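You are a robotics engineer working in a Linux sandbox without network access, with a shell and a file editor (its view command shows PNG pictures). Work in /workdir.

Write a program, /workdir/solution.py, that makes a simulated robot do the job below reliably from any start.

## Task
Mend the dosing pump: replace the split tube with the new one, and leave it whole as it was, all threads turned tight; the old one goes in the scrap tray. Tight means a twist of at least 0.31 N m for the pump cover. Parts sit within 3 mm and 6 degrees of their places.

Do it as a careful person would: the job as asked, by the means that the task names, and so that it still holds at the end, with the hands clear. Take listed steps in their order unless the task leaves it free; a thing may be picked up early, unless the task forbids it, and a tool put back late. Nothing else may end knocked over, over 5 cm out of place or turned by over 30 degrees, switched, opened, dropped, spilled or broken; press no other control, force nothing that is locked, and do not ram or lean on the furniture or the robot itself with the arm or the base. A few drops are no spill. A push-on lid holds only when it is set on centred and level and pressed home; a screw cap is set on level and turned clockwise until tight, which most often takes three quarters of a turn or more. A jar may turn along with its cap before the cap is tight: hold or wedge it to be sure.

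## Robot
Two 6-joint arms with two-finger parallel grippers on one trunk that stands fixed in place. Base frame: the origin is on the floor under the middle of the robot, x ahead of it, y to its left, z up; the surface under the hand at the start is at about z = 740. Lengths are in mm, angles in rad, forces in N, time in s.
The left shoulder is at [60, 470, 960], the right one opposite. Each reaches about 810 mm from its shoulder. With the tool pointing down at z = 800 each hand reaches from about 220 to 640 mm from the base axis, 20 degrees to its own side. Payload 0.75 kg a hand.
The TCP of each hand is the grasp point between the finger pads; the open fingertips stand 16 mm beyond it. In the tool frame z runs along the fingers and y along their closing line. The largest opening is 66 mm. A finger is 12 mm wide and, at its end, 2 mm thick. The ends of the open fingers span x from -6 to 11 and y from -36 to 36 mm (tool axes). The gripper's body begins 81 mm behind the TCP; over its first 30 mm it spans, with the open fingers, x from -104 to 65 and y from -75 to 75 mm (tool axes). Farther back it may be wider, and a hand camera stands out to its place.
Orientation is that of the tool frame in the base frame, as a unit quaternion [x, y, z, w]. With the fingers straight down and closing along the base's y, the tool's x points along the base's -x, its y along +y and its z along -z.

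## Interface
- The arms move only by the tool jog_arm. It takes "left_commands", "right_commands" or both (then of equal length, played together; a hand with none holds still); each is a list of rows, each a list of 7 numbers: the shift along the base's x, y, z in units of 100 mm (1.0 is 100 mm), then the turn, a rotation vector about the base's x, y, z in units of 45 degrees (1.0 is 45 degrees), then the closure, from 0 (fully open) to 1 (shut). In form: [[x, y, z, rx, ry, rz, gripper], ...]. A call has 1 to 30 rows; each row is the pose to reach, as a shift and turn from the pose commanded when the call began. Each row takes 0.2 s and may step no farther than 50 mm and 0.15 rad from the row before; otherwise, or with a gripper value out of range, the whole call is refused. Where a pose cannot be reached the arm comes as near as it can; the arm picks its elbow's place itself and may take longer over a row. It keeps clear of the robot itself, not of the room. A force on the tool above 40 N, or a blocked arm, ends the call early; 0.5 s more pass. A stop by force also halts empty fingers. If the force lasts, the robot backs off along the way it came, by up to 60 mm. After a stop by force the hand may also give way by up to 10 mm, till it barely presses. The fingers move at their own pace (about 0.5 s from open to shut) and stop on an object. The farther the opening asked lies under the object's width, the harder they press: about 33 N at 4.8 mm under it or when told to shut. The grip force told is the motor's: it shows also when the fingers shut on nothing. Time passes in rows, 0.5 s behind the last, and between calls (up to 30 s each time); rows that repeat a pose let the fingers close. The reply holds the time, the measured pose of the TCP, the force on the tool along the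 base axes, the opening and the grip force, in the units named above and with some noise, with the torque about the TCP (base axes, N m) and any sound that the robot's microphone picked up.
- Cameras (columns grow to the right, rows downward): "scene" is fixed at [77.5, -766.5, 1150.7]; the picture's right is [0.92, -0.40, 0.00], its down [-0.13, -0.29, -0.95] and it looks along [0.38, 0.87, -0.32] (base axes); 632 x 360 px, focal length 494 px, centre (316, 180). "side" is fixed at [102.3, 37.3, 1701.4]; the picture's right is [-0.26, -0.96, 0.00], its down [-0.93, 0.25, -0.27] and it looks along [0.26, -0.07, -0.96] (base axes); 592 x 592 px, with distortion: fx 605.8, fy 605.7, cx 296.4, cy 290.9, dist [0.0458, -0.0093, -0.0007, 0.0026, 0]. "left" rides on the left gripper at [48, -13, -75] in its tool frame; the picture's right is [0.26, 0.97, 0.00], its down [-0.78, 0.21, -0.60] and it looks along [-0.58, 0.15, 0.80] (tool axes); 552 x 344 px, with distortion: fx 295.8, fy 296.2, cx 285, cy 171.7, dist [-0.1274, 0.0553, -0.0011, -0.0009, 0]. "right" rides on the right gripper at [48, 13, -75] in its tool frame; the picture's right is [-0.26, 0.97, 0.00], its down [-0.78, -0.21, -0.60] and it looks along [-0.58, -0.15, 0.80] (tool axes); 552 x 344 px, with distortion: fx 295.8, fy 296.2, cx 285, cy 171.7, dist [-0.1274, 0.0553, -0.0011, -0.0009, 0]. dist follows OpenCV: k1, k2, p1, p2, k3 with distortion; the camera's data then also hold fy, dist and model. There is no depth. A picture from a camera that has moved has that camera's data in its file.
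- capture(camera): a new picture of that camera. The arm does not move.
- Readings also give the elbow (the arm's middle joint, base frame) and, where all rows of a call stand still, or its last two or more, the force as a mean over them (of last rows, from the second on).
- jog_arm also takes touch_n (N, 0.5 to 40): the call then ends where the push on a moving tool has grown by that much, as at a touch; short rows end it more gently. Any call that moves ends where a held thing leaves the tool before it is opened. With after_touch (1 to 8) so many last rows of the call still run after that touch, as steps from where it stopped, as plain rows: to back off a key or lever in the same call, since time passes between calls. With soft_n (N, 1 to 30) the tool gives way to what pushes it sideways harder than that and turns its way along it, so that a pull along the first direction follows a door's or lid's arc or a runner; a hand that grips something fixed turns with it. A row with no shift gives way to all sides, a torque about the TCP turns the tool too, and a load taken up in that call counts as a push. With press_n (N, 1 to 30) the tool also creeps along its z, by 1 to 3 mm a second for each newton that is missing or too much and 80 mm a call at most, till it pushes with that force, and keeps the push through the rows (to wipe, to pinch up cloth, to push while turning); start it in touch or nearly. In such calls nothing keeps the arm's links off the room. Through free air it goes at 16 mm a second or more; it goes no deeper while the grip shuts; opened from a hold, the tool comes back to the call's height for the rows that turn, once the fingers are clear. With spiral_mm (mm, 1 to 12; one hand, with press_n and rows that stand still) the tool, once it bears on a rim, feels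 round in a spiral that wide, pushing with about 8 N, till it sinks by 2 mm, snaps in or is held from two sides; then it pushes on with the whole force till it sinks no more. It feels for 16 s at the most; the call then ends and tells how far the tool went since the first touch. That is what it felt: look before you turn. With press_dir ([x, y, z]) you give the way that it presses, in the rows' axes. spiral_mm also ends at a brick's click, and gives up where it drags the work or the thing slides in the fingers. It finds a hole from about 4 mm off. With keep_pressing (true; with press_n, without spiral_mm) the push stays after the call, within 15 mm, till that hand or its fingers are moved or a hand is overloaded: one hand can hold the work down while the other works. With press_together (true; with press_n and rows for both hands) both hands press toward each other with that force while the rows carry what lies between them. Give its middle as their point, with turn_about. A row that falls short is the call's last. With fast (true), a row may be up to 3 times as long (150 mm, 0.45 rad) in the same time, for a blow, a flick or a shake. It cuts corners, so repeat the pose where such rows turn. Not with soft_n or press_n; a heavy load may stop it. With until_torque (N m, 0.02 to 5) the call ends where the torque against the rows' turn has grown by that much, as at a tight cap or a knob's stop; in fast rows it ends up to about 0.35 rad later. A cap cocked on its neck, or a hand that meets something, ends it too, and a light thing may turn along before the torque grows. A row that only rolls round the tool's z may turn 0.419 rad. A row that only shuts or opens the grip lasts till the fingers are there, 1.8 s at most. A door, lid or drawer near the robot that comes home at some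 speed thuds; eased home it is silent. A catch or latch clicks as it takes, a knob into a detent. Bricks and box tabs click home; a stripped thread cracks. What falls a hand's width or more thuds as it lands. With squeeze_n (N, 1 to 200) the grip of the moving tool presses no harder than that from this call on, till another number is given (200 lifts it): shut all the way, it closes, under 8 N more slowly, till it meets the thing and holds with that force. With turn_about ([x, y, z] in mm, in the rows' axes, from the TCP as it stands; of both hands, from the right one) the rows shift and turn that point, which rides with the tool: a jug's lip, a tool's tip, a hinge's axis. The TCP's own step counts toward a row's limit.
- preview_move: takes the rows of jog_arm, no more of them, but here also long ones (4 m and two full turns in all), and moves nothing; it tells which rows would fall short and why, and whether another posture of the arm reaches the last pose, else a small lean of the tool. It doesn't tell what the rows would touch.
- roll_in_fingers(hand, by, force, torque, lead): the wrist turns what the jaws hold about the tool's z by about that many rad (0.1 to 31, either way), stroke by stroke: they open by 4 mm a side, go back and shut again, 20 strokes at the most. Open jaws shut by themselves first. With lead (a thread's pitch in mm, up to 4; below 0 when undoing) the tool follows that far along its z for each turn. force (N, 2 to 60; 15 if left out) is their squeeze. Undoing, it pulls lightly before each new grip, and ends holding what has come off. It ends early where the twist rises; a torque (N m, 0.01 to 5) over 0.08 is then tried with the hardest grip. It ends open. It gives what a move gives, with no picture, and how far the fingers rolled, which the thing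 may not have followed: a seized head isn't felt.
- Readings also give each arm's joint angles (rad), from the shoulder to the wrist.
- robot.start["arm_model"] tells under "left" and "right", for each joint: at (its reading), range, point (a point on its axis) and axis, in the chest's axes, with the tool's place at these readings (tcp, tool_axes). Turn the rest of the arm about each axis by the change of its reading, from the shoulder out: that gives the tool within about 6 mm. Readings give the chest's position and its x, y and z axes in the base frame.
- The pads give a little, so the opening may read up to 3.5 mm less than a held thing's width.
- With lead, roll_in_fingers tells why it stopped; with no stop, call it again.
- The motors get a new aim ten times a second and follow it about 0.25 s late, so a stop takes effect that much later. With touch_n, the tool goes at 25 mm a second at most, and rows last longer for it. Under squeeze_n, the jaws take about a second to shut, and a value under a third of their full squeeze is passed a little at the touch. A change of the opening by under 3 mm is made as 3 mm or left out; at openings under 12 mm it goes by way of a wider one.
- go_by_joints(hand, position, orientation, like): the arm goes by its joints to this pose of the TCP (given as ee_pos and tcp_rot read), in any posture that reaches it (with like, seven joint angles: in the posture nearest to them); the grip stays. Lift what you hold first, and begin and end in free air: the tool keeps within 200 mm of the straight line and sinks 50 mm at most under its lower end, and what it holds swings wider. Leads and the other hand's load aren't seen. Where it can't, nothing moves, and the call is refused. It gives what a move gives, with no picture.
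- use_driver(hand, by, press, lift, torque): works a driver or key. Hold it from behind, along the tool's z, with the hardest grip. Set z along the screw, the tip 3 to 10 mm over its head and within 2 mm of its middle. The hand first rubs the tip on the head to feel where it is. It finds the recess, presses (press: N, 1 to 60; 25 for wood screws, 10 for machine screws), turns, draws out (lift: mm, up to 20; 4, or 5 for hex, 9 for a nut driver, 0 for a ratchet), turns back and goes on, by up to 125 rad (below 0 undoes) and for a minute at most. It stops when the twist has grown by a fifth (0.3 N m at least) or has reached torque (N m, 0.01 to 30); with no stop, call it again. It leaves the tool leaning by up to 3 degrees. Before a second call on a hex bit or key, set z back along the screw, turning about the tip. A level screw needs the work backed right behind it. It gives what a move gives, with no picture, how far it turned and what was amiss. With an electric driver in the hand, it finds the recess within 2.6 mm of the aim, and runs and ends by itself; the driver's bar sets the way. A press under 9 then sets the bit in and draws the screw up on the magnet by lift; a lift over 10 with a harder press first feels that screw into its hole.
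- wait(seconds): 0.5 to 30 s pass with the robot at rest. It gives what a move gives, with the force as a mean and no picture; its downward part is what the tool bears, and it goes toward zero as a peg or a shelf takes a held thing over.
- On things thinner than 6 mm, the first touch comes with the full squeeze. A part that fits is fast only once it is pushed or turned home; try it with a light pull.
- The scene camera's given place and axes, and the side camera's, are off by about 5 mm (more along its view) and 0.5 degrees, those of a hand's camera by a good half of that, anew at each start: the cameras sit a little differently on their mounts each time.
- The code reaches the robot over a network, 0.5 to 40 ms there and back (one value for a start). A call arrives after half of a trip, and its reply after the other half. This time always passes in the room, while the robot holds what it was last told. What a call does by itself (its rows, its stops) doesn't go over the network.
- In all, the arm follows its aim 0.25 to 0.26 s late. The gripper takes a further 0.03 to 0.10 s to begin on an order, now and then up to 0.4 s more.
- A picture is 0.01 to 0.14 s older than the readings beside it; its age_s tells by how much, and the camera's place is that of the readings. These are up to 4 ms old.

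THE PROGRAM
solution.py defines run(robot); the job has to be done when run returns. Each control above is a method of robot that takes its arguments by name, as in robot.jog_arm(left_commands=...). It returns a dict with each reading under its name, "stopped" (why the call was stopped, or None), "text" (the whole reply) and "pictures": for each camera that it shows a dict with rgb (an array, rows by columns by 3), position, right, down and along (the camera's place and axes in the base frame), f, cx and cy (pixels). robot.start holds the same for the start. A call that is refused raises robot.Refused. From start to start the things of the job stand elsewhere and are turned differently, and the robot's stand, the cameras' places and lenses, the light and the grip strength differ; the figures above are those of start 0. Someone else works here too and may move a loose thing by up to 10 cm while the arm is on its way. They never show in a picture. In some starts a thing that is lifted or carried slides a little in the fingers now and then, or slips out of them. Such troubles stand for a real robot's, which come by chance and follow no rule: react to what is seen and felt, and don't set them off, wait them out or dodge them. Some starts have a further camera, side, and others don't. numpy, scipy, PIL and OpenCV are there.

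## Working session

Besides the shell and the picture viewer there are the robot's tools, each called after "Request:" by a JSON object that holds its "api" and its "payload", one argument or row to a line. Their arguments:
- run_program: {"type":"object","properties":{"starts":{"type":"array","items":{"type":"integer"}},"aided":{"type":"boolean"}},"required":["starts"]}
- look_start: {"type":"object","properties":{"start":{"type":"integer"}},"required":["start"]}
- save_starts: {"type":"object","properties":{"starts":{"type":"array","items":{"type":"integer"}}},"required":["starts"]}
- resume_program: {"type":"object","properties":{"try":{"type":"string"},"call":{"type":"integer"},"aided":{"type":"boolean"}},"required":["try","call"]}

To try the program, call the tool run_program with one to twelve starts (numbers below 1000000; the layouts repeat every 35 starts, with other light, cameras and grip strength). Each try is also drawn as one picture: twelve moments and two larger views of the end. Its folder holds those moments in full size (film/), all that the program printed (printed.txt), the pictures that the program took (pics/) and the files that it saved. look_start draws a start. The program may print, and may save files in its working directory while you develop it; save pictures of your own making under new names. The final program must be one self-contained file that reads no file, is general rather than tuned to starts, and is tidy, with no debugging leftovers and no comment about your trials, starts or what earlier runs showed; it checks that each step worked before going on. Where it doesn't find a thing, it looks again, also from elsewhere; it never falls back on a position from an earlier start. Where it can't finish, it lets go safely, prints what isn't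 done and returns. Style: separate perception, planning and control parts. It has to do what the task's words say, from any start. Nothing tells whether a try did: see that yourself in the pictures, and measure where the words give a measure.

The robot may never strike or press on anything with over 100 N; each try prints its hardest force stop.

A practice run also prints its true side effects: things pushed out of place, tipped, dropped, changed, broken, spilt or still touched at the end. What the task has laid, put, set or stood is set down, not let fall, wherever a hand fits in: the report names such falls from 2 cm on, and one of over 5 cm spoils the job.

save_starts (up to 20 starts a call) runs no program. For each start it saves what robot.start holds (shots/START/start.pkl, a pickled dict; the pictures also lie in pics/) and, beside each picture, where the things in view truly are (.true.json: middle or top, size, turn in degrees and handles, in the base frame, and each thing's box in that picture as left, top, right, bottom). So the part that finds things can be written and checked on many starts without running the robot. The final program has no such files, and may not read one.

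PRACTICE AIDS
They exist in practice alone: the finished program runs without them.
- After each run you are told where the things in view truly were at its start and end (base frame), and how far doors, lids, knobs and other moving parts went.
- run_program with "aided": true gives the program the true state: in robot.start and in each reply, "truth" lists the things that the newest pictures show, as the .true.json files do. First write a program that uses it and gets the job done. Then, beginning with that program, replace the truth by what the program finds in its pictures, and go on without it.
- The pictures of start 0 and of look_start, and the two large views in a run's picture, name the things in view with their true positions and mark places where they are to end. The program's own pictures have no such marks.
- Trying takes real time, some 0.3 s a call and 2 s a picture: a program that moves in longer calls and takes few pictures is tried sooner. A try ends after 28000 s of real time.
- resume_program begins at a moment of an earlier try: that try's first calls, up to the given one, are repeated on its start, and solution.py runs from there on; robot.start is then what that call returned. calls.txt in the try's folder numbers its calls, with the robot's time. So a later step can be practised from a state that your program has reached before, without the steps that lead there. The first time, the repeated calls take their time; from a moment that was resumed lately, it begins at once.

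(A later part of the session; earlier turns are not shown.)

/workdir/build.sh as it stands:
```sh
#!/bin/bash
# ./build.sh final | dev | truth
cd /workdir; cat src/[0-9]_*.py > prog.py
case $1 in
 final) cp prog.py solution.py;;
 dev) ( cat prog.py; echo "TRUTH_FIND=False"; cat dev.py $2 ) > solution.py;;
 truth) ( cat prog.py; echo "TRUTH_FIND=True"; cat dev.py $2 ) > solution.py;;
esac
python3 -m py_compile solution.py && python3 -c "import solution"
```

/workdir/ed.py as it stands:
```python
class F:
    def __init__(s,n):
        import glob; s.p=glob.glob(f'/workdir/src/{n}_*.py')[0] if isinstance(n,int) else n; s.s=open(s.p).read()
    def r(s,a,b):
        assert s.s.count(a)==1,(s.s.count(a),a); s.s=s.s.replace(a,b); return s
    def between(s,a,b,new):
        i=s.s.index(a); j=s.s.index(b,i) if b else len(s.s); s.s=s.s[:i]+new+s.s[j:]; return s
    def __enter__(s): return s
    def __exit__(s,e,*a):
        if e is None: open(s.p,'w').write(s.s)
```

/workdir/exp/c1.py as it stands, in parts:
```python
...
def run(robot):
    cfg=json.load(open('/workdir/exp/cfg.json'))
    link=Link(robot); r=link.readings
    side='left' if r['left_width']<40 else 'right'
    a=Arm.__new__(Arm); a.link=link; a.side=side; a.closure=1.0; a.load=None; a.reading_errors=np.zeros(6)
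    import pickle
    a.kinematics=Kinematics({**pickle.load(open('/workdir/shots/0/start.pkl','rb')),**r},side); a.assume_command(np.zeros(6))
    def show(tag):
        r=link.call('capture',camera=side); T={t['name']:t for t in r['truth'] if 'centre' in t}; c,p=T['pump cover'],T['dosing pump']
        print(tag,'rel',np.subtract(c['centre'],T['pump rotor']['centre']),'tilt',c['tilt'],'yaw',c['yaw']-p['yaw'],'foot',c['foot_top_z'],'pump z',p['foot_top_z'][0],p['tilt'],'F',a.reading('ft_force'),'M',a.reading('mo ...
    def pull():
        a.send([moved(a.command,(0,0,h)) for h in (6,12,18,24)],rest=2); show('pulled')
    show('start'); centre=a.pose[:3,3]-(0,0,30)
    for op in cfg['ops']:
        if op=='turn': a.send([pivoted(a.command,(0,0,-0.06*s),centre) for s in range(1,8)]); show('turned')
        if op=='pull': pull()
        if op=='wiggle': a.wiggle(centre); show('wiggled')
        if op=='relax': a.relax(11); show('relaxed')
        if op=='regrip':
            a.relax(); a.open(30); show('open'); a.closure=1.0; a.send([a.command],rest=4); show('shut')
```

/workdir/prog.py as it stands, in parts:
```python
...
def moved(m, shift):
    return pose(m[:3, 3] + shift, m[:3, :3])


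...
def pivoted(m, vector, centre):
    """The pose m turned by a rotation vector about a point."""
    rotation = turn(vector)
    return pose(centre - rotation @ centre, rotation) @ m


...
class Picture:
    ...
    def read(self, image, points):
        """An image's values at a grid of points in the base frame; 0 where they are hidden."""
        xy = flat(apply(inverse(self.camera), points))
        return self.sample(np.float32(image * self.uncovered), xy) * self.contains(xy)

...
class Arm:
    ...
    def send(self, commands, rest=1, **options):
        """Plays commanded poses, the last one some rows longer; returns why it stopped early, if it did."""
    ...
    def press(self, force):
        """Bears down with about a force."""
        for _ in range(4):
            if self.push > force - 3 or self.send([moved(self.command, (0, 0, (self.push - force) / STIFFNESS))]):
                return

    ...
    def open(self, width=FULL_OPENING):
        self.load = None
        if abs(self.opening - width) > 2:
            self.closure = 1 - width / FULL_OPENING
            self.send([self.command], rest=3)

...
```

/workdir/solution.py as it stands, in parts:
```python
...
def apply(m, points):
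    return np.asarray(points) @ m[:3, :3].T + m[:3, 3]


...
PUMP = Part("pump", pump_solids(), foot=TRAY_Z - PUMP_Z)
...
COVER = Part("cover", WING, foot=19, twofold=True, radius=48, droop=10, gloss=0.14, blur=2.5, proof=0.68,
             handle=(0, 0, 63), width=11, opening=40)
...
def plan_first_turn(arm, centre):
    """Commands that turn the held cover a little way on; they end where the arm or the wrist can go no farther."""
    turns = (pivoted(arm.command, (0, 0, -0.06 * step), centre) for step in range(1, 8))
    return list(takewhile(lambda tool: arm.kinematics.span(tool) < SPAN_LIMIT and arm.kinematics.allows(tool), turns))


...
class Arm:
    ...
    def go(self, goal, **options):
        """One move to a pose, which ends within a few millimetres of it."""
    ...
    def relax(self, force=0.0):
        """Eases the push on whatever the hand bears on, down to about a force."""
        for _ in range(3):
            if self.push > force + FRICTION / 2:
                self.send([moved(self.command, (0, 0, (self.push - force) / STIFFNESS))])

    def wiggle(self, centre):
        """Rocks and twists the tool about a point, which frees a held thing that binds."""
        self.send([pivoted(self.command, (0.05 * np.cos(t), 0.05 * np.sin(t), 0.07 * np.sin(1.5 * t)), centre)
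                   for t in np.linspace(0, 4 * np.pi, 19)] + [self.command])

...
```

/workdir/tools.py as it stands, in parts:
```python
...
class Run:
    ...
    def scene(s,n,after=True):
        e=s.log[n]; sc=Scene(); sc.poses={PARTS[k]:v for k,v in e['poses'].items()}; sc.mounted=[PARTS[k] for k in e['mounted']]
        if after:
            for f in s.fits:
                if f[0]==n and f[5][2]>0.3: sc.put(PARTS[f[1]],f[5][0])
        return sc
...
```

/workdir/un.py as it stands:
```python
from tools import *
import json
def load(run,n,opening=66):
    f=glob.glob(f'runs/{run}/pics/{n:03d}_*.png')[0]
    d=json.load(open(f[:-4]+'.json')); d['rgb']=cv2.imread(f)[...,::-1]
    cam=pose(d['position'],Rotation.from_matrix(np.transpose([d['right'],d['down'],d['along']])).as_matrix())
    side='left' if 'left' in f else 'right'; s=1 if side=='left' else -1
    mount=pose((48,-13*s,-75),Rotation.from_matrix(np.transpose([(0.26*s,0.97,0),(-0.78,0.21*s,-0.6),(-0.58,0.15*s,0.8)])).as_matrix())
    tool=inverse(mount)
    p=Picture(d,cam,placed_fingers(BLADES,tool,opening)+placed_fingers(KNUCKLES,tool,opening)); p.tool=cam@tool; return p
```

Request:
{"api": "resume_program", "payload": {
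  "try": "092_start291",
  "call": 294,
  "aided": true
}}

```text
start 291: the program ran to its end; ended at 414 s after 6 calls; force stops 0; side effects: pump cover is still touched; picture: runs/093_start291/film.png
truly, at the start (base frame, mm): dosing pump middle [351.0, 2.0, 789.0], turned -86.0 degrees; new tube middle [324.0, 123.0, 760.0], turned -88.0 degrees; pump rotor middle [366.0, 4.0, 825.0], turned -86.0 degrees; pump cover middle [366.0, 4.0, 849.0], turned -86.0 degrees; split tube middle [339.0, 2.0, 822.0], turned -86.0 degrees; scrap tray top [391.0, -183.0, 749.0], turned -88.0 degrees; scrap tray middle [391.0, -183.0, 760.0], turned -88.0 degrees; service tray middle [396.0, -35.0, 748.0], turned -88.0 degrees; blue coupling middle [361.0, -391.0, 748.0], turned 0.0 degrees; red coupling middle [447.0, -381.0, 748.0], turned 0.0 degrees; detergent pack middle [564.0, -404.0, 822.0], turned -90.0 degrees; red coupling middle [318.0, -501.0, 748.0], turned 0.0 degrees
truly, at the end (base frame, mm): dosing pump middle [352.0, 1.0, 789.0], turned -85.0 degrees; new tube middle [341.0, 0.0, 822.0], turned -85.0 degrees; pump rotor middle [366.0, 2.0, 825.0], turned -85.0 degrees; pump cover middle [363.0, 4.0, 863.0], turned -113.0 degrees; split tube middle [391.0, -188.0, 764.0], turned -88.0 degrees; scrap tray top [392.0, -184.0, 749.0], turned -88.0 degrees; service tray middle [397.0, -36.0, 748.0], turned -88.0 degrees; scrap tray middle [392.0, -184.0, 760.0], turned -88.0 degrees; blue coupling middle [361.0, -391.0, 748.0], turned 0.0 degrees; red coupling middle [447.0, -381.0, 748.0], turned 0.0 degrees; red coupling middle [318.0, -501.0, 748.0], turned 0.0 degrees; detergent pack middle [564.0, -404.0, 822.0], turned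 -90.0 degrees; black plug middle [275.0, -533.0, 748.0], turned 180.0 degrees; blue coupling middle [404.0, -551.0, 748.0], turned 0.0 degrees; pump leaflet middle [716.0, 111.0, 873.0], turned -103.0 degrees; rinse aid pack middle [564.0, -505.0, 822.0], turned -90.0 degrees
start rel [ 1. -1. 30.] tilt 2 yaw -4.0 foot [829.0, 880.0] pump z 745.0 0 F [1.6, -1.2, 6.3] M [0.1, 0.07, 0.07] z 874.8
relaxed rel [ 1. -1. 30.] tilt 2 yaw -4.0 foot [829.0, 880.0] pump z 745.0 0 F [1.6, -1.2, 6.3] M [0.1, 0.07, 0.07] z 874.8
turned rel [ 1. -1. 29.] tilt 1 yaw -28.0 foot [830.0, 879.0] pump z 745.0 0 F [-7.7, 12.5, 4.5] M [-0.19, -0.04, 0.08] z 874.0
pulled rel [-3.  2. 38.] tilt 2 yaw -28.0 foot [836.0, 889.0] pump z 745.0 0 F [-5.2, 6.7, -3.8] M [-0.08, -0.09, -0.04] z 882.3
```

```bash
cd /workdir && for v in 5 6 7 8 9; do echo v$v; sed -n '/def start_thread/,/def centre_in/p' final_v$v.py | head -12; done; python3 - <<'E'
s=open('/workdir/exp/c1.py').read()
s=s.replace("        if op=='pull'","        if op=='down': a.send([moved(a.command,(0,0,-4))]); show('down')\n        if op=='press': a.press(11); show('pressed')\n        if op=='pull'")
open('/workdir/exp/c1.py','w').write(s)
E
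echo '{"ops":["press","turn","pull"]}' > exp/cfg.json; cat prog.py exp/c1.py > solution.py; grep -n "^STIFFNESS\|^PLAY" prog.py
```

```text
v5
v6
v7
    def start_thread(self):
        """Turns the cover a little way on, so that it keeps its thread when it is let go."""
        arm, centre = self.arm, self.scene.poses[PUMP][:3, 3]
        arm.relax(CATCHING_FORCE)
        self.wound = 0.42
        arm.send([pivoted(arm.command, (0, 0, -angle), centre) for angle in np.linspace(0, self.wound, 8)[1:]])

    def centre_in_place(self, part):
v8
    def start_thread(self):
        """Turns the cover a little way on, so that it keeps its thread when it is let go."""
        arm, centre = self.arm, self.scene.poses[PUMP][:3, 3]
        arm.relax(CATCHING_FORCE)
        turns = [pivoted(arm.command, (0, 0, -0.06 * step), centre) for step in range(1, 8)]
        turns = list(takewhile(lambda tool: arm.kinematics.span(tool) < SPAN_LIMIT, turns))
        self.wound = 0.06 * len(turns)
        arm.send(turns)

    def centre_in_place(self, part):
v9
    def start_thread(self):
        """Turns the cover a little way on, so that it keeps its thread when it is let go."""
        arm, start = self.arm, self.arm.command
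        arm.relax(CATCHING_FORCE)
        arm.send(plan_first_turn(arm, self.scene.poses[PUMP][:3, 3]))
        self.wound = length(rotvec(arm.command @ inverse(start)))

    def centre_in_place(self, part):
1065:PLAY = np.array([3.5, 12.5, 7.5, 1.5, 1.5, 5.0]) / 1000
1066:STIFFNESS = 1.7         # N for each mm that the command lies below the hand
```

Request:
{"api": "resume_program", "payload": {
  "try": "092_start291",
  "call": 294,
  "aided": true
}}

```text
start 291: the program ran to its end; ended at 414 s after 6 calls; force stops 0; side effects: pump cover is still touched; picture: runs/094_start291/film.png
truly, at the start (base frame, mm): dosing pump middle [351.0, 2.0, 789.0], turned -86.0 degrees; new tube middle [324.0, 123.0, 760.0], turned -88.0 degrees; pump rotor middle [366.0, 4.0, 825.0], turned -86.0 degrees; pump cover middle [366.0, 4.0, 849.0], turned -86.0 degrees; split tube middle [339.0, 2.0, 822.0], turned -86.0 degrees; scrap tray top [391.0, -183.0, 749.0], turned -88.0 degrees; scrap tray middle [391.0, -183.0, 760.0], turned -88.0 degrees; service tray middle [396.0, -35.0, 748.0], turned -88.0 degrees; blue coupling middle [361.0, -391.0, 748.0], turned 0.0 degrees; red coupling middle [447.0, -381.0, 748.0], turned 0.0 degrees; detergent pack middle [564.0, -404.0, 822.0], turned -90.0 degrees; red coupling middle [318.0, -501.0, 748.0], turned 0.0 degrees
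truly, at the end (base frame, mm): dosing pump middle [352.0, 1.0, 789.0], turned -85.0 degrees; new tube middle [341.0, 0.0, 822.0], turned -85.0 degrees; pump rotor middle [366.0, 2.0, 825.0], turned -85.0 degrees; pump cover middle [363.0, 4.0, 862.0], turned -113.0 degrees; split tube middle [391.0, -188.0, 764.0], turned -88.0 degrees; scrap tray top [392.0, -184.0, 749.0], turned -88.0 degrees; service tray middle [397.0, -36.0, 748.0], turned -88.0 degrees; scrap tray middle [392.0, -184.0, 760.0], turned -88.0 degrees; blue coupling middle [361.0, -391.0, 748.0], turned 0.0 degrees; red coupling middle [447.0, -381.0, 748.0], turned 0.0 degrees; red coupling middle [318.0, -501.0, 748.0], turned 0.0 degrees; detergent pack middle [564.0, -404.0, 822.0], turned -90.0 degrees; black plug middle [275.0, -533.0, 748.0], turned 180.0 degrees; blue coupling middle [404.0, -551.0, 748.0], turned 0.0 degrees; pump leaflet middle [716.0, 111.0, 873.0], turned -103.0 degrees; rinse aid pack middle [564.0, -505.0, 822.0], turned -90.0 degrees
start rel [ 1. -1. 30.] tilt 2 yaw -4.0 foot [829.0, 880.0] pump z 745.0 0 F [1.4, -0.8, 8.2] M [0.08, 0.05, 0.06] z 874.4
pressed rel [ 1. -1. 30.] tilt 2 yaw -4.0 foot [829.0, 880.0] pump z 745.0 0 F [1.4, -0.8, 8.2] M [0.08, 0.05, 0.06] z 874.4
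turned rel [ 1. -1. 29.] tilt 1 yaw -28.0 foot [830.0, 879.0] pump z 745.0 0 F [-7.4, 11.1, 4.0] M [-0.17, -0.05, 0.12] z 874.2
pulled rel [-3.  2. 37.] tilt 3 yaw -28.0 foot [835.0, 888.0] pump z 745.0 0 F [-2.5, 6.0, -3.6] M [-0.12, -0.04, -0.08] z 881.8
```

```bash
cd /workdir && echo '{"ops":["down","turn","pull"]}' > exp/cfg.json
```

```text
(no output)
```

Request:
{"api": "resume_program", "payload": {
  "try": "092_start291",
  "call": 294,
  "aided": true
}}

```text
start 291: the program ran to its end; ended at 414 s after 7 calls; force stops 0; side effects: pump cover is still touched; picture: runs/095_start291/film.png
truly, at the start (base frame, mm): dosing pump middle [351.0, 2.0, 789.0], turned -86.0 degrees; new tube middle [324.0, 123.0, 760.0], turned -88.0 degrees; pump rotor middle [366.0, 4.0, 825.0], turned -86.0 degrees; pump cover middle [366.0, 4.0, 849.0], turned -86.0 degrees; split tube middle [339.0, 2.0, 822.0], turned -86.0 degrees; scrap tray top [391.0, -183.0, 749.0], turned -88.0 degrees; scrap tray middle [391.0, -183.0, 760.0], turned -88.0 degrees; service tray middle [396.0, -35.0, 748.0], turned -88.0 degrees; blue coupling middle [361.0, -391.0, 748.0], turned 0.0 degrees; red coupling middle [447.0, -381.0, 748.0], turned 0.0 degrees; detergent pack middle [564.0, -404.0, 822.0], turned -90.0 degrees; red coupling middle [318.0, -501.0, 748.0], turned 0.0 degrees
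truly, at the end (base frame, mm): dosing pump middle [352.0, 3.0, 789.0], turned -84.0 degrees; new tube middle [341.0, 2.0, 822.0], turned -84.0 degrees; pump rotor middle [366.0, 5.0, 826.0], turned -84.0 degrees; pump cover middle [366.0, 4.0, 854.0], turned -112.0 degrees; split tube middle [391.0, -188.0, 764.0], turned -88.0 degrees; scrap tray top [392.0, -184.0, 749.0], turned -88.0 degrees; service tray middle [397.0, -36.0, 748.0], turned -88.0 degrees; scrap tray middle [392.0, -184.0, 760.0], turned -88.0 degrees; blue coupling middle [361.0, -391.0, 748.0], turned 0.0 degrees; red coupling middle [447.0, -381.0, 748.0], turned 0.0 degrees; red coupling middle [318.0, -501.0, 748.0], turned 0.0 degrees; detergent pack middle [564.0, -404.0, 822.0], turned -90.0 degrees; black plug middle [275.0, -533.0, 748.0], turned 180.0 degrees; pump leaflet middle [716.0, 111.0, 873.0], turned -103.0 degrees; blue coupling middle [404.0, -551.0, 748.0], turned 0.0 degrees; rinse aid pack middle [564.0, -505.0, 822.0], turned -90.0 degrees
start rel [ 1. -1. 30.] tilt 2 yaw -4.0 foot [829.0, 880.0] pump z 745.0 0 F [1.4, -0.8, 8.2] M [0.08, 0.05, 0.06] z 874.4
down rel [ 1. -1. 30.] tilt 2 yaw -4.0 foot [829.0, 880.0] pump z 745.0 0 F [0.9, 0.4, 11.5] M [0.0, 0.17, 0.02] z 874.2
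turned rel [ 1.  0. 28.] tilt 0 yaw -27.0 foot [830.0, 877.0] pump z 745.0 0 F [-9.2, 13.4, 9.0] M [0.02, -0.09, 0.17] z 873.3
pulled rel [ 0. -1. 28.] tilt 0 yaw -28.0 foot [830.0, 878.0] pump z 745.0 0 F [-6.6, 11.2, -10.2] M [-0.37, -0.14, -0.01] z 874.1
```

Request:
{"api": "resume_program", "payload": {
  "try": "092_start292",
  "call": 281,
  "aided": true
}}

```text
start 292: the program ran to its end; ended at 402 s after 7 calls; force stops 0; side effects: pump cover is still touched; picture: runs/096_start292/film.png
truly, at the start (base frame, mm): dosing pump middle [424.0, -17.0, 789.0], turned -104.0 degrees; new tube middle [399.0, 127.0, 760.0], turned -94.0 degrees; pump rotor middle [438.0, -21.0, 825.0], turned -104.0 degrees; pump cover middle [438.0, -21.0, 849.0], turned -104.0 degrees; split tube middle [412.0, -14.0, 822.0], turned -104.0 degrees; scrap tray top [432.0, -184.0, 749.0], turned -94.0 degrees; scrap tray middle [432.0, -184.0, 760.0], turned -94.0 degrees; service tray middle [454.0, -37.0, 748.0], turned -94.0 degrees; blue coupling middle [411.0, -441.0, 748.0], turned 0.0 degrees; red coupling middle [497.0, -431.0, 748.0], turned 0.0 degrees; detergent pack middle [615.0, -454.0, 822.0], turned -90.0 degrees; pump leaflet middle [735.0, 44.0, 873.0], turned -92.0 degrees
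truly, at the end (base frame, mm): dosing pump middle [425.0, -22.0, 789.0], turned -108.0 degrees; new tube middle [415.0, -19.0, 822.0], turned -109.0 degrees; pump rotor middle [439.0, -27.0, 825.0], turned -109.0 degrees; pump cover middle [439.0, -27.0, 853.0], turned -127.0 degrees; split tube middle [435.0, -184.0, 764.0], turned -95.0 degrees; scrap tray top [433.0, -183.0, 749.0], turned -94.0 degrees; service tray middle [454.0, -37.0, 748.0], turned -94.0 degrees; scrap tray middle [433.0, -183.0, 760.0], turned -94.0 degrees; pump leaflet middle [735.0, 44.0, 873.0], turned -92.0 degrees; red coupling middle [497.0, -431.0, 748.0], turned 0.0 degrees; blue coupling middle [411.0, -441.0, 748.0], turned 0.0 degrees
start rel [ 0.  1. 30.] tilt 2 yaw -4.0 foot [829.0, 880.0] pump z 745.0 0 F [4.6, 4.6, 10.4] M [0.03, 0.1, -0.06] z 871.8
down rel [ 0.  1. 29.] tilt 2 yaw -4.0 foot [830.0, 879.0] pump z 745.0 0 F [3.9, 1.5, 13.3] M [0.05, 0.1, 0.0] z 871.6
turned rel [ 0.  0. 28.] tilt 0 yaw -22.0 foot [830.0, 877.0] pump z 745.0 0 F [3.1, 1.2, 14.2] M [-0.31, 0.16, 0.19] z 870.2
pulled rel [ 0.  0. 28.] tilt 0 yaw -19.0 foot [830.0, 877.0] pump z 745.0 0 F [-10.6, -13.8, -9.2] M [0.24, -0.27, -0.01] z 871.2
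```

Request:
{"api": "resume_program", "payload": {
  "try": "090_start279",
  "call": 290,
  "aided": true
}}

```text
start 279: the program ran to its end; ended at 412 s after 7 calls; force stops 0; side effects: pump cover is still touched; picture: runs/097_start279/film.png
truly, at the start (base frame, mm): dosing pump middle [422.0, -14.0, 789.0], turned -95.0 degrees; new tube middle [340.0, 153.0, 760.0], turned -92.0 degrees; pump rotor middle [437.0, -16.0, 825.0], turned -95.0 degrees; pump cover middle [437.0, -16.0, 849.0], turned -95.0 degrees; split tube middle [409.0, -13.0, 822.0], turned -95.0 degrees; scrap tray top [389.0, -157.0, 749.0], turned -92.0 degrees; scrap tray middle [389.0, -157.0, 760.0], turned -92.0 degrees; service tray middle [403.0, -9.0, 748.0], turned -92.0 degrees; blue coupling middle [361.0, -391.0, 748.0], turned 0.0 degrees; red coupling middle [447.0, -381.0, 748.0], turned 0.0 degrees; detergent pack middle [564.0, -404.0, 822.0], turned -90.0 degrees
truly, at the end (base frame, mm): dosing pump middle [423.0, -13.0, 789.0], turned -95.0 degrees; new tube middle [412.0, -13.0, 822.0], turned -95.0 degrees; pump rotor middle [437.0, -15.0, 825.0], turned -98.0 degrees; pump cover middle [436.0, -18.0, 857.0], turned -122.0 degrees; split tube middle [391.0, -156.0, 764.0], turned -92.0 degrees; scrap tray top [390.0, -156.0, 749.0], turned -92.0 degrees; service tray middle [404.0, -8.0, 748.0], turned -92.0 degrees; scrap tray middle [390.0, -156.0, 760.0], turned -92.0 degrees; pump leaflet middle [708.0, 27.0, 873.0], turned -82.0 degrees; blue coupling middle [361.0, -391.0, 748.0], turned 0.0 degrees; detergent pack middle [564.0, -404.0, 822.0], turned -90.0 degrees
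start rel [ 1.  1. 30.] tilt 2 yaw -3.0 foot [829.0, 881.0] pump z 745.0 0 F [7.0, 8.5, 7.0] M [0.04, 0.12, -0.04] z 871.5
down rel [ 1.  1. 30.] tilt 2 yaw -3.0 foot [829.0, 880.0] pump z 745.0 0 F [4.9, 4.1, 9.8] M [0.01, 0.25, -0.05] z 871.4
turned rel [ 1.  1. 29.] tilt 2 yaw -26.0 foot [829.0, 880.0] pump z 745.0 0 F [-7.4, -7.0, 8.9] M [0.32, 0.0, 0.17] z 871.3
pulled rel [-1. -3. 32.] tilt 3 yaw -27.0 foot [831.0, 884.0] pump z 745.0 0 F [-4.7, -4.3, -4.7] M [0.1, -0.03, 0.07] z 874.7
```

Request:
{"api": "resume_program", "payload": {
  "try": "090_start274",
  "call": 358,
  "aided": true
}}

```text
start 274: the program ran to its end; ended at 532 s after 7 calls; force stops 0; side effects: pump cover is still touched; picture: runs/098_start274/film.png
truly, at the start (base frame, mm): dosing pump middle [470.0, 42.0, 789.0], turned -90.0 degrees; new tube middle [451.0, 172.0, 760.0], turned -89.0 degrees; pump rotor middle [485.0, 42.0, 825.0], turned -90.0 degrees; pump cover middle [485.0, 42.0, 849.0], turned -90.0 degrees; split tube middle [458.0, 42.0, 822.0], turned -90.0 degrees; scrap tray top [512.0, -135.0, 749.0], turned -89.0 degrees; scrap tray middle [512.0, -135.0, 760.0], turned -89.0 degrees; service tray middle [520.0, 13.0, 748.0], turned -89.0 degrees; blue coupling middle [461.0, -391.0, 748.0], turned 0.0 degrees; red coupling middle [547.0, -381.0, 748.0], turned 0.0 degrees; detergent pack middle [664.0, -404.0, 822.0], turned -90.0 degrees; red coupling middle [418.0, -501.0, 748.0], turned 0.0 degrees
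truly, at the end (base frame, mm): dosing pump middle [472.0, 43.0, 790.0], turned -88.0 degrees; new tube middle [461.0, 43.0, 823.0], turned -88.0 degrees; pump rotor middle [486.0, 44.0, 826.0], turned -87.0 degrees; pump cover middle [486.0, 44.0, 854.0], turned -117.0 degrees; split tube middle [510.0, -140.0, 764.0], turned -89.0 degrees; scrap tray top [513.0, -136.0, 749.0], turned -89.0 degrees; service tray middle [521.0, 12.0, 748.0], turned -89.0 degrees; scrap tray middle [513.0, -136.0, 760.0], turned -89.0 degrees; blue coupling middle [461.0, -391.0, 748.0], turned 0.0 degrees; pump leaflet middle [827.0, 26.0, 873.0], turned -76.0 degrees; red coupling middle [418.0, -501.0, 748.0], turned 0.0 degrees; black plug middle [375.0, -533.0, 748.0], turned 180.0 degrees; red coupling middle [547.0, -381.0, 748.0], turned 0.0 degrees; blue coupling middle [504.0, -551.0, 748.0], turned 0.0 degrees; blue hose middle [462.0, -625.0, 744.0]; detergent pack middle [664.0, -404.0, 822.0], turned -90.0 degrees
start rel [ 1.  0. 29.] tilt 2 yaw -2.0 foot [829.0, 880.0] pump z 745.0 0 F [3.8, -3.0, 8.2] M [-0.05, 0.26, 0.04] z 868.9
down rel [ 0.  0. 29.] tilt 0 yaw -3.0 foot [830.0, 877.0] pump z 745.0 0 F [-2.0, 3.6, 12.2] M [-0.28, -0.08, 0.19] z 868.0
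turned rel [ 0.  1. 28.] tilt 0 yaw -26.0 foot [830.0, 877.0] pump z 745.0 0 F [-11.1, 9.4, 8.9] M [0.16, 0.11, 0.24] z 868.3
pulled rel [ 0.  0. 28.] tilt 1 yaw -29.0 foot [830.0, 878.0] pump z 745.0 1 F [-12.0, 8.7, -7.9] M [-0.33, -0.2, 0.02] z 869.5
```

```bash
cd /workdir && python3 - <<'E'
s=open('/workdir/exp/c1.py').read()
s=s.replace("        if op=='pull'","        if op=='rock': a.send([pivoted(a.command,(0.05*np.cos(t),0.05*np.sin(t),0),centre) for t in np.linspace(0,4*np.pi,19)]+[a.command]); show('rocked')\n        if op=='pull'")
open('/workdir/exp/c1.py','w').write(s)
E
echo '{"ops":["down","rock","pull"]}' > exp/cfg.json; cat prog.py exp/c1.py > solution.py; grep -n "^COVER = " -A8 prog.py
```

```text
300:COVER = Part("cover", WING, foot=19, twofold=True, radius=48, droop=10, gloss=0.14, blur=2.5, proof=0.68,
301-             handle=(0, 0, 63), width=11, opening=40)
302-
303-# One finger in the tool's frame, measured from its pad.
304-BLADE = np.array([(-0.85, 0.06, 16.1), (9.1, 0.06, 16.1), (-0.85, 1.92, 16.1), (9.1, 1.92, 16.1),
305-                  (-21.05, 5.63, -40), (20.25, 13.6, -40), (-21.05, 25, -40), (20.25, 26.45, -40)])
306-KNUCKLE = np.array([(x, y, z) for y in (9, 25) for x, z in
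307-                    ((14, -30), (21, -37), (28, -45), (30, -52), (27, -60), (20, -72), (-10, -72), (-10, -36))]
308-                   + [(-25, 6, -42), (-25, 8, -72), (8, 5.5, -40)])
```

Request:
{"api": "resume_program", "payload": {
  "try": "092_start291",
  "call": 294,
  "aided": true
}}

```text
start 291: the program ran to its end; ended at 417 s after 7 calls; force stops 0; side effects: pump cover is still touched; picture: runs/099_start291/film.png
truly, at the start (base frame, mm): dosing pump middle [351.0, 2.0, 789.0], turned -86.0 degrees; new tube middle [324.0, 123.0, 760.0], turned -88.0 degrees; pump rotor middle [366.0, 4.0, 825.0], turned -86.0 degrees; pump cover middle [366.0, 4.0, 849.0], turned -86.0 degrees; split tube middle [339.0, 2.0, 822.0], turned -86.0 degrees; scrap tray top [391.0, -183.0, 749.0], turned -88.0 degrees; scrap tray middle [391.0, -183.0, 760.0], turned -88.0 degrees; service tray middle [396.0, -35.0, 748.0], turned -88.0 degrees; blue coupling middle [361.0, -391.0, 748.0], turned 0.0 degrees; red coupling middle [447.0, -381.0, 748.0], turned 0.0 degrees; detergent pack middle [564.0, -404.0, 822.0], turned -90.0 degrees; red coupling middle [318.0, -501.0, 748.0], turned 0.0 degrees
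truly, at the end (base frame, mm): dosing pump middle [353.0, 3.0, 789.0], turned -84.0 degrees; new tube middle [342.0, 2.0, 822.0], turned -83.0 degrees; pump rotor middle [367.0, 5.0, 825.0], turned -84.0 degrees; pump cover middle [364.0, 6.0, 858.0], turned -89.0 degrees; split tube middle [391.0, -188.0, 764.0], turned -88.0 degrees; scrap tray top [392.0, -184.0, 749.0], turned -88.0 degrees; service tray middle [397.0, -36.0, 748.0], turned -88.0 degrees; scrap tray middle [392.0, -184.0, 760.0], turned -88.0 degrees; blue coupling middle [361.0, -391.0, 748.0], turned 0.0 degrees; red coupling middle [447.0, -381.0, 748.0], turned 0.0 degrees; red coupling middle [318.0, -501.0, 748.0], turned 0.0 degrees; detergent pack middle [564.0, -404.0, 822.0], turned -90.0 degrees; black plug middle [275.0, -533.0, 748.0], turned 180.0 degrees; pump leaflet middle [716.0, 111.0, 873.0], turned -103.0 degrees; blue coupling middle [404.0, -551.0, 748.0], turned 0.0 degrees; rinse aid pack middle [564.0, -505.0, 822.0], turned -90.0 degrees
start rel [ 1. -1. 30.] tilt 2 yaw -4.0 foot [829.0, 880.0] pump z 745.0 0 F [1.4, -0.8, 8.2] M [0.08, 0.05, 0.06] z 874.4
down rel [ 1. -1. 30.] tilt 2 yaw -4.0 foot [829.0, 880.0] pump z 745.0 0 F [0.9, 0.4, 11.5] M [0.01, 0.17, 0.02] z 874.2
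rocked rel [ 0.  0. 28.] tilt 0 yaw -4.0 foot [830.0, 877.0] pump z 745.0 0 F [3.2, -4.7, 11.9] M [0.33, 0.07, 0.03] z 871.6
pulled rel [-3.  1. 33.] tilt 1 yaw -5.0 foot [834.0, 882.0] pump z 745.0 0 F [0.5, 0.5, -3.0] M [0.04, -0.06, -0.07] z 876.3
```

Request:
{"api": "resume_program", "payload": {
  "try": "092_start292",
  "call": 281,
  "aided": true
}}

```text
start 292: the program ran to its end; ended at 405 s after 7 calls; force stops 0; side effects: pump cover is still touched; picture: runs/100_start292/film.png
truly, at the start (base frame, mm): dosing pump middle [424.0, -17.0, 789.0], turned -104.0 degrees; new tube middle [399.0, 127.0, 760.0], turned -94.0 degrees; pump rotor middle [438.0, -21.0, 825.0], turned -104.0 degrees; pump cover middle [438.0, -21.0, 849.0], turned -104.0 degrees; split tube middle [412.0, -14.0, 822.0], turned -104.0 degrees; scrap tray top [432.0, -184.0, 749.0], turned -94.0 degrees; scrap tray middle [432.0, -184.0, 760.0], turned -94.0 degrees; service tray middle [454.0, -37.0, 748.0], turned -94.0 degrees; blue coupling middle [411.0, -441.0, 748.0], turned 0.0 degrees; red coupling middle [497.0, -431.0, 748.0], turned 0.0 degrees; detergent pack middle [615.0, -454.0, 822.0], turned -90.0 degrees; pump leaflet middle [735.0, 44.0, 873.0], turned -92.0 degrees
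truly, at the end (base frame, mm): dosing pump middle [424.0, -18.0, 789.0], turned -106.0 degrees; new tube middle [415.0, -15.0, 822.0], turned -106.0 degrees; pump rotor middle [439.0, -22.0, 825.0], turned -106.0 degrees; pump cover middle [436.0, -23.0, 857.0], turned -108.0 degrees; split tube middle [435.0, -184.0, 764.0], turned -95.0 degrees; scrap tray top [433.0, -183.0, 749.0], turned -94.0 degrees; service tray middle [454.0, -37.0, 748.0], turned -94.0 degrees; scrap tray middle [433.0, -183.0, 760.0], turned -94.0 degrees; pump leaflet middle [735.0, 44.0, 873.0], turned -92.0 degrees; red coupling middle [497.0, -431.0, 748.0], turned 0.0 degrees; blue coupling middle [411.0, -441.0, 748.0], turned 0.0 degrees
start rel [ 0.  1. 30.] tilt 2 yaw -4.0 foot [829.0, 880.0] pump z 745.0 0 F [5.3, 3.7, 10.4] M [0.02, 0.14, -0.1] z 871.8
down rel [ 0.  1. 29.] tilt 2 yaw -4.0 foot [830.0, 879.0] pump z 745.0 0 F [3.0, 1.4, 13.7] M [0.01, 0.11, -0.07] z 871.6
rocked rel [ 0.  0. 28.] tilt 0 yaw -4.0 foot [830.0, 877.0] pump z 745.0 0 F [-11.0, -13.0, 6.0] M [0.37, -0.12, 0.05] z 870.3
pulled rel [-3. -1. 32.] tilt 1 yaw -2.0 foot [833.0, 881.0] pump z 745.0 0 F [-6.0, -7.6, -3.1] M [0.07, -0.09, 0.09] z 874.3
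```

Request:
{"api": "resume_program", "payload": {
  "try": "090_start279",
  "call": 290,
  "aided": true
}}

```text
start 279: the program ran to its end; ended at 415 s after 7 calls; force stops 0; side effects: pump cover is still touched; picture: runs/101_start279/film.png
truly, at the start (base frame, mm): dosing pump middle [422.0, -14.0, 789.0], turned -95.0 degrees; new tube middle [340.0, 153.0, 760.0], turned -92.0 degrees; pump rotor middle [437.0, -16.0, 825.0], turned -95.0 degrees; pump cover middle [437.0, -16.0, 849.0], turned -95.0 degrees; split tube middle [409.0, -13.0, 822.0], turned -95.0 degrees; scrap tray top [389.0, -157.0, 749.0], turned -92.0 degrees; scrap tray middle [389.0, -157.0, 760.0], turned -92.0 degrees; service tray middle [403.0, -9.0, 748.0], turned -92.0 degrees; blue coupling middle [361.0, -391.0, 748.0], turned 0.0 degrees; red coupling middle [447.0, -381.0, 748.0], turned 0.0 degrees; detergent pack middle [564.0, -404.0, 822.0], turned -90.0 degrees
truly, at the end (base frame, mm): dosing pump middle [424.0, -15.0, 789.0], turned -96.0 degrees; new tube middle [413.0, -14.0, 822.0], turned -96.0 degrees; pump rotor middle [438.0, -17.0, 825.0], turned -99.0 degrees; pump cover middle [436.0, -19.0, 861.0], turned -98.0 degrees; split tube middle [391.0, -156.0, 764.0], turned -92.0 degrees; scrap tray top [390.0, -156.0, 749.0], turned -92.0 degrees; service tray middle [404.0, -8.0, 748.0], turned -92.0 degrees; scrap tray middle [390.0, -156.0, 760.0], turned -92.0 degrees; pump leaflet middle [708.0, 27.0, 873.0], turned -82.0 degrees; red coupling middle [447.0, -381.0, 748.0], turned 0.0 degrees; blue coupling middle [361.0, -391.0, 748.0], turned 0.0 degrees; detergent pack middle [564.0, -404.0, 822.0], turned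 -90.0 degrees
start rel [ 1.  1. 30.] tilt 2 yaw -3.0 foot [829.0, 881.0] pump z 745.0 0 F [8.2, 7.8, 7.5] M [0.02, 0.13, 0.0] z 871.6
down rel [ 1.  1. 30.] tilt 2 yaw -3.0 foot [829.0, 880.0] pump z 745.0 0 F [3.2, 4.9, 11.2] M [0.03, 0.23, -0.04] z 871.4
rocked rel [ 1.  0. 28.] tilt 0 yaw -4.0 foot [830.0, 877.0] pump z 745.0 0 F [-12.3, -12.0, 3.4] M [0.36, -0.12, 0.04] z 868.5
pulled rel [-2. -2. 36.] tilt 1 yaw -2.0 foot [836.0, 885.0] pump z 745.0 0 F [-5.1, -5.8, -3.8] M [0.11, -0.04, 0.04] z 875.8
```

```bash
cd /workdir && cat > /tmp/e.py <<'E'
from ed import F
with F(4) as f:
    f.r('''    def wiggle(self, centre):
        """Rocks and twists the tool about a point, which frees a held thing that binds."""
        self.send([pivoted(self.command, (0.05 * np.cos(t), 0.05 * np.sin(t), 0.07 * np.sin(1.5 * t)), centre)''',
'''    def wiggle(self, centre, twist=0.0):
        """Rocks and twists the tool about a point, which frees a held thing that binds."""
        self.send([pivoted(self.command, (0.05 * np.cos(t), 0.05 * np.sin(t), twist * np.sin(1.5 * t)), centre)''')
with F(5) as f:
    f.r("self.arm.wiggle(self.scene.poses[PUMP][:3, 3])","self.arm.wiggle(self.scene.poses[PUMP][:3, 3], twist=0.07)")
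    f.r('''        """Turns the cover a little way on, so that it keeps its thread when it is let go."""
        arm, start = self.arm, self.arm.command
        arm.relax(CATCHING_FORCE)
        arm.send(plan_first_turn(arm, self.scene.poses[PUMP][:3, 3]))
''','''        """Rocks the cover level and turns it a little way on, so that it keeps its thread when it is let go."""
        arm, centre = self.arm, apply(self.scene.poses[PUMP], COVER.handle / 2)
        arm.relax(CATCHING_FORCE)
        arm.press(LEVELLING_FORCE)
        arm.wiggle(centre)
        arm.press(CATCHING_FORCE)
        start = arm.command
        arm.send(plan_first_turn(arm, centre))
''')
    f.r('''CATCHING_FORCE = 11 ''','''LEVELLING_FORCE = 14            # N under which the rocked cover comes to lie flat
CATCHING_FORCE = 11 ''')
E
ls src; PYTHONPATH=. python3 /tmp/e.py && ./build.sh final && diff final_v10.py solution.py; awk 'length>120' solution.py | wc -l; python3 un.py; cp solution.py final_v11.py
```

```text
0_geometry.py
1_models.py
2_perception.py
3_planning.py
4_control.py
5_job.py
1238c1238
<     def wiggle(self, centre):
---
>     def wiggle(self, centre, twist=0.0):
1240c1240
<         self.send([pivoted(self.command, (0.05 * np.cos(t), 0.05 * np.sin(t), 0.07 * np.sin(1.5 * t)), centre)
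---
>         self.send([pivoted(self.command, (0.05 * np.cos(t), 0.05 * np.sin(t), twist * np.sin(1.5 * t)), centre)
1297a1298
> LEVELLING_FORCE = 14            # N under which the rocked cover comes to lie flat
1606c1607
<             self.arm.wiggle(self.scene.poses[PUMP][:3, 3])
---
>             self.arm.wiggle(self.scene.poses[PUMP][:3, 3], twist=0.07)
1609,1610c1610,1611
<         """Turns the cover a little way on, so that it keeps its thread when it is let go."""
<         arm, start = self.arm, self.arm.command
---
>         """Rocks the cover level and turns it a little way on, so that it keeps its thread when it is let go."""
>         arm, centre = self.arm, apply(self.scene.poses[PUMP], COVER.handle / 2)
1612c1613,1617
<         arm.send(plan_first_turn(arm, self.scene.poses[PUMP][:3, 3]))
---
>         arm.press(LEVELLING_FORCE)
>         arm.wiggle(centre)
>         arm.press(CATCHING_FORCE)
>         start = arm.command
>         arm.send(plan_first_turn(arm, centre))
0
```

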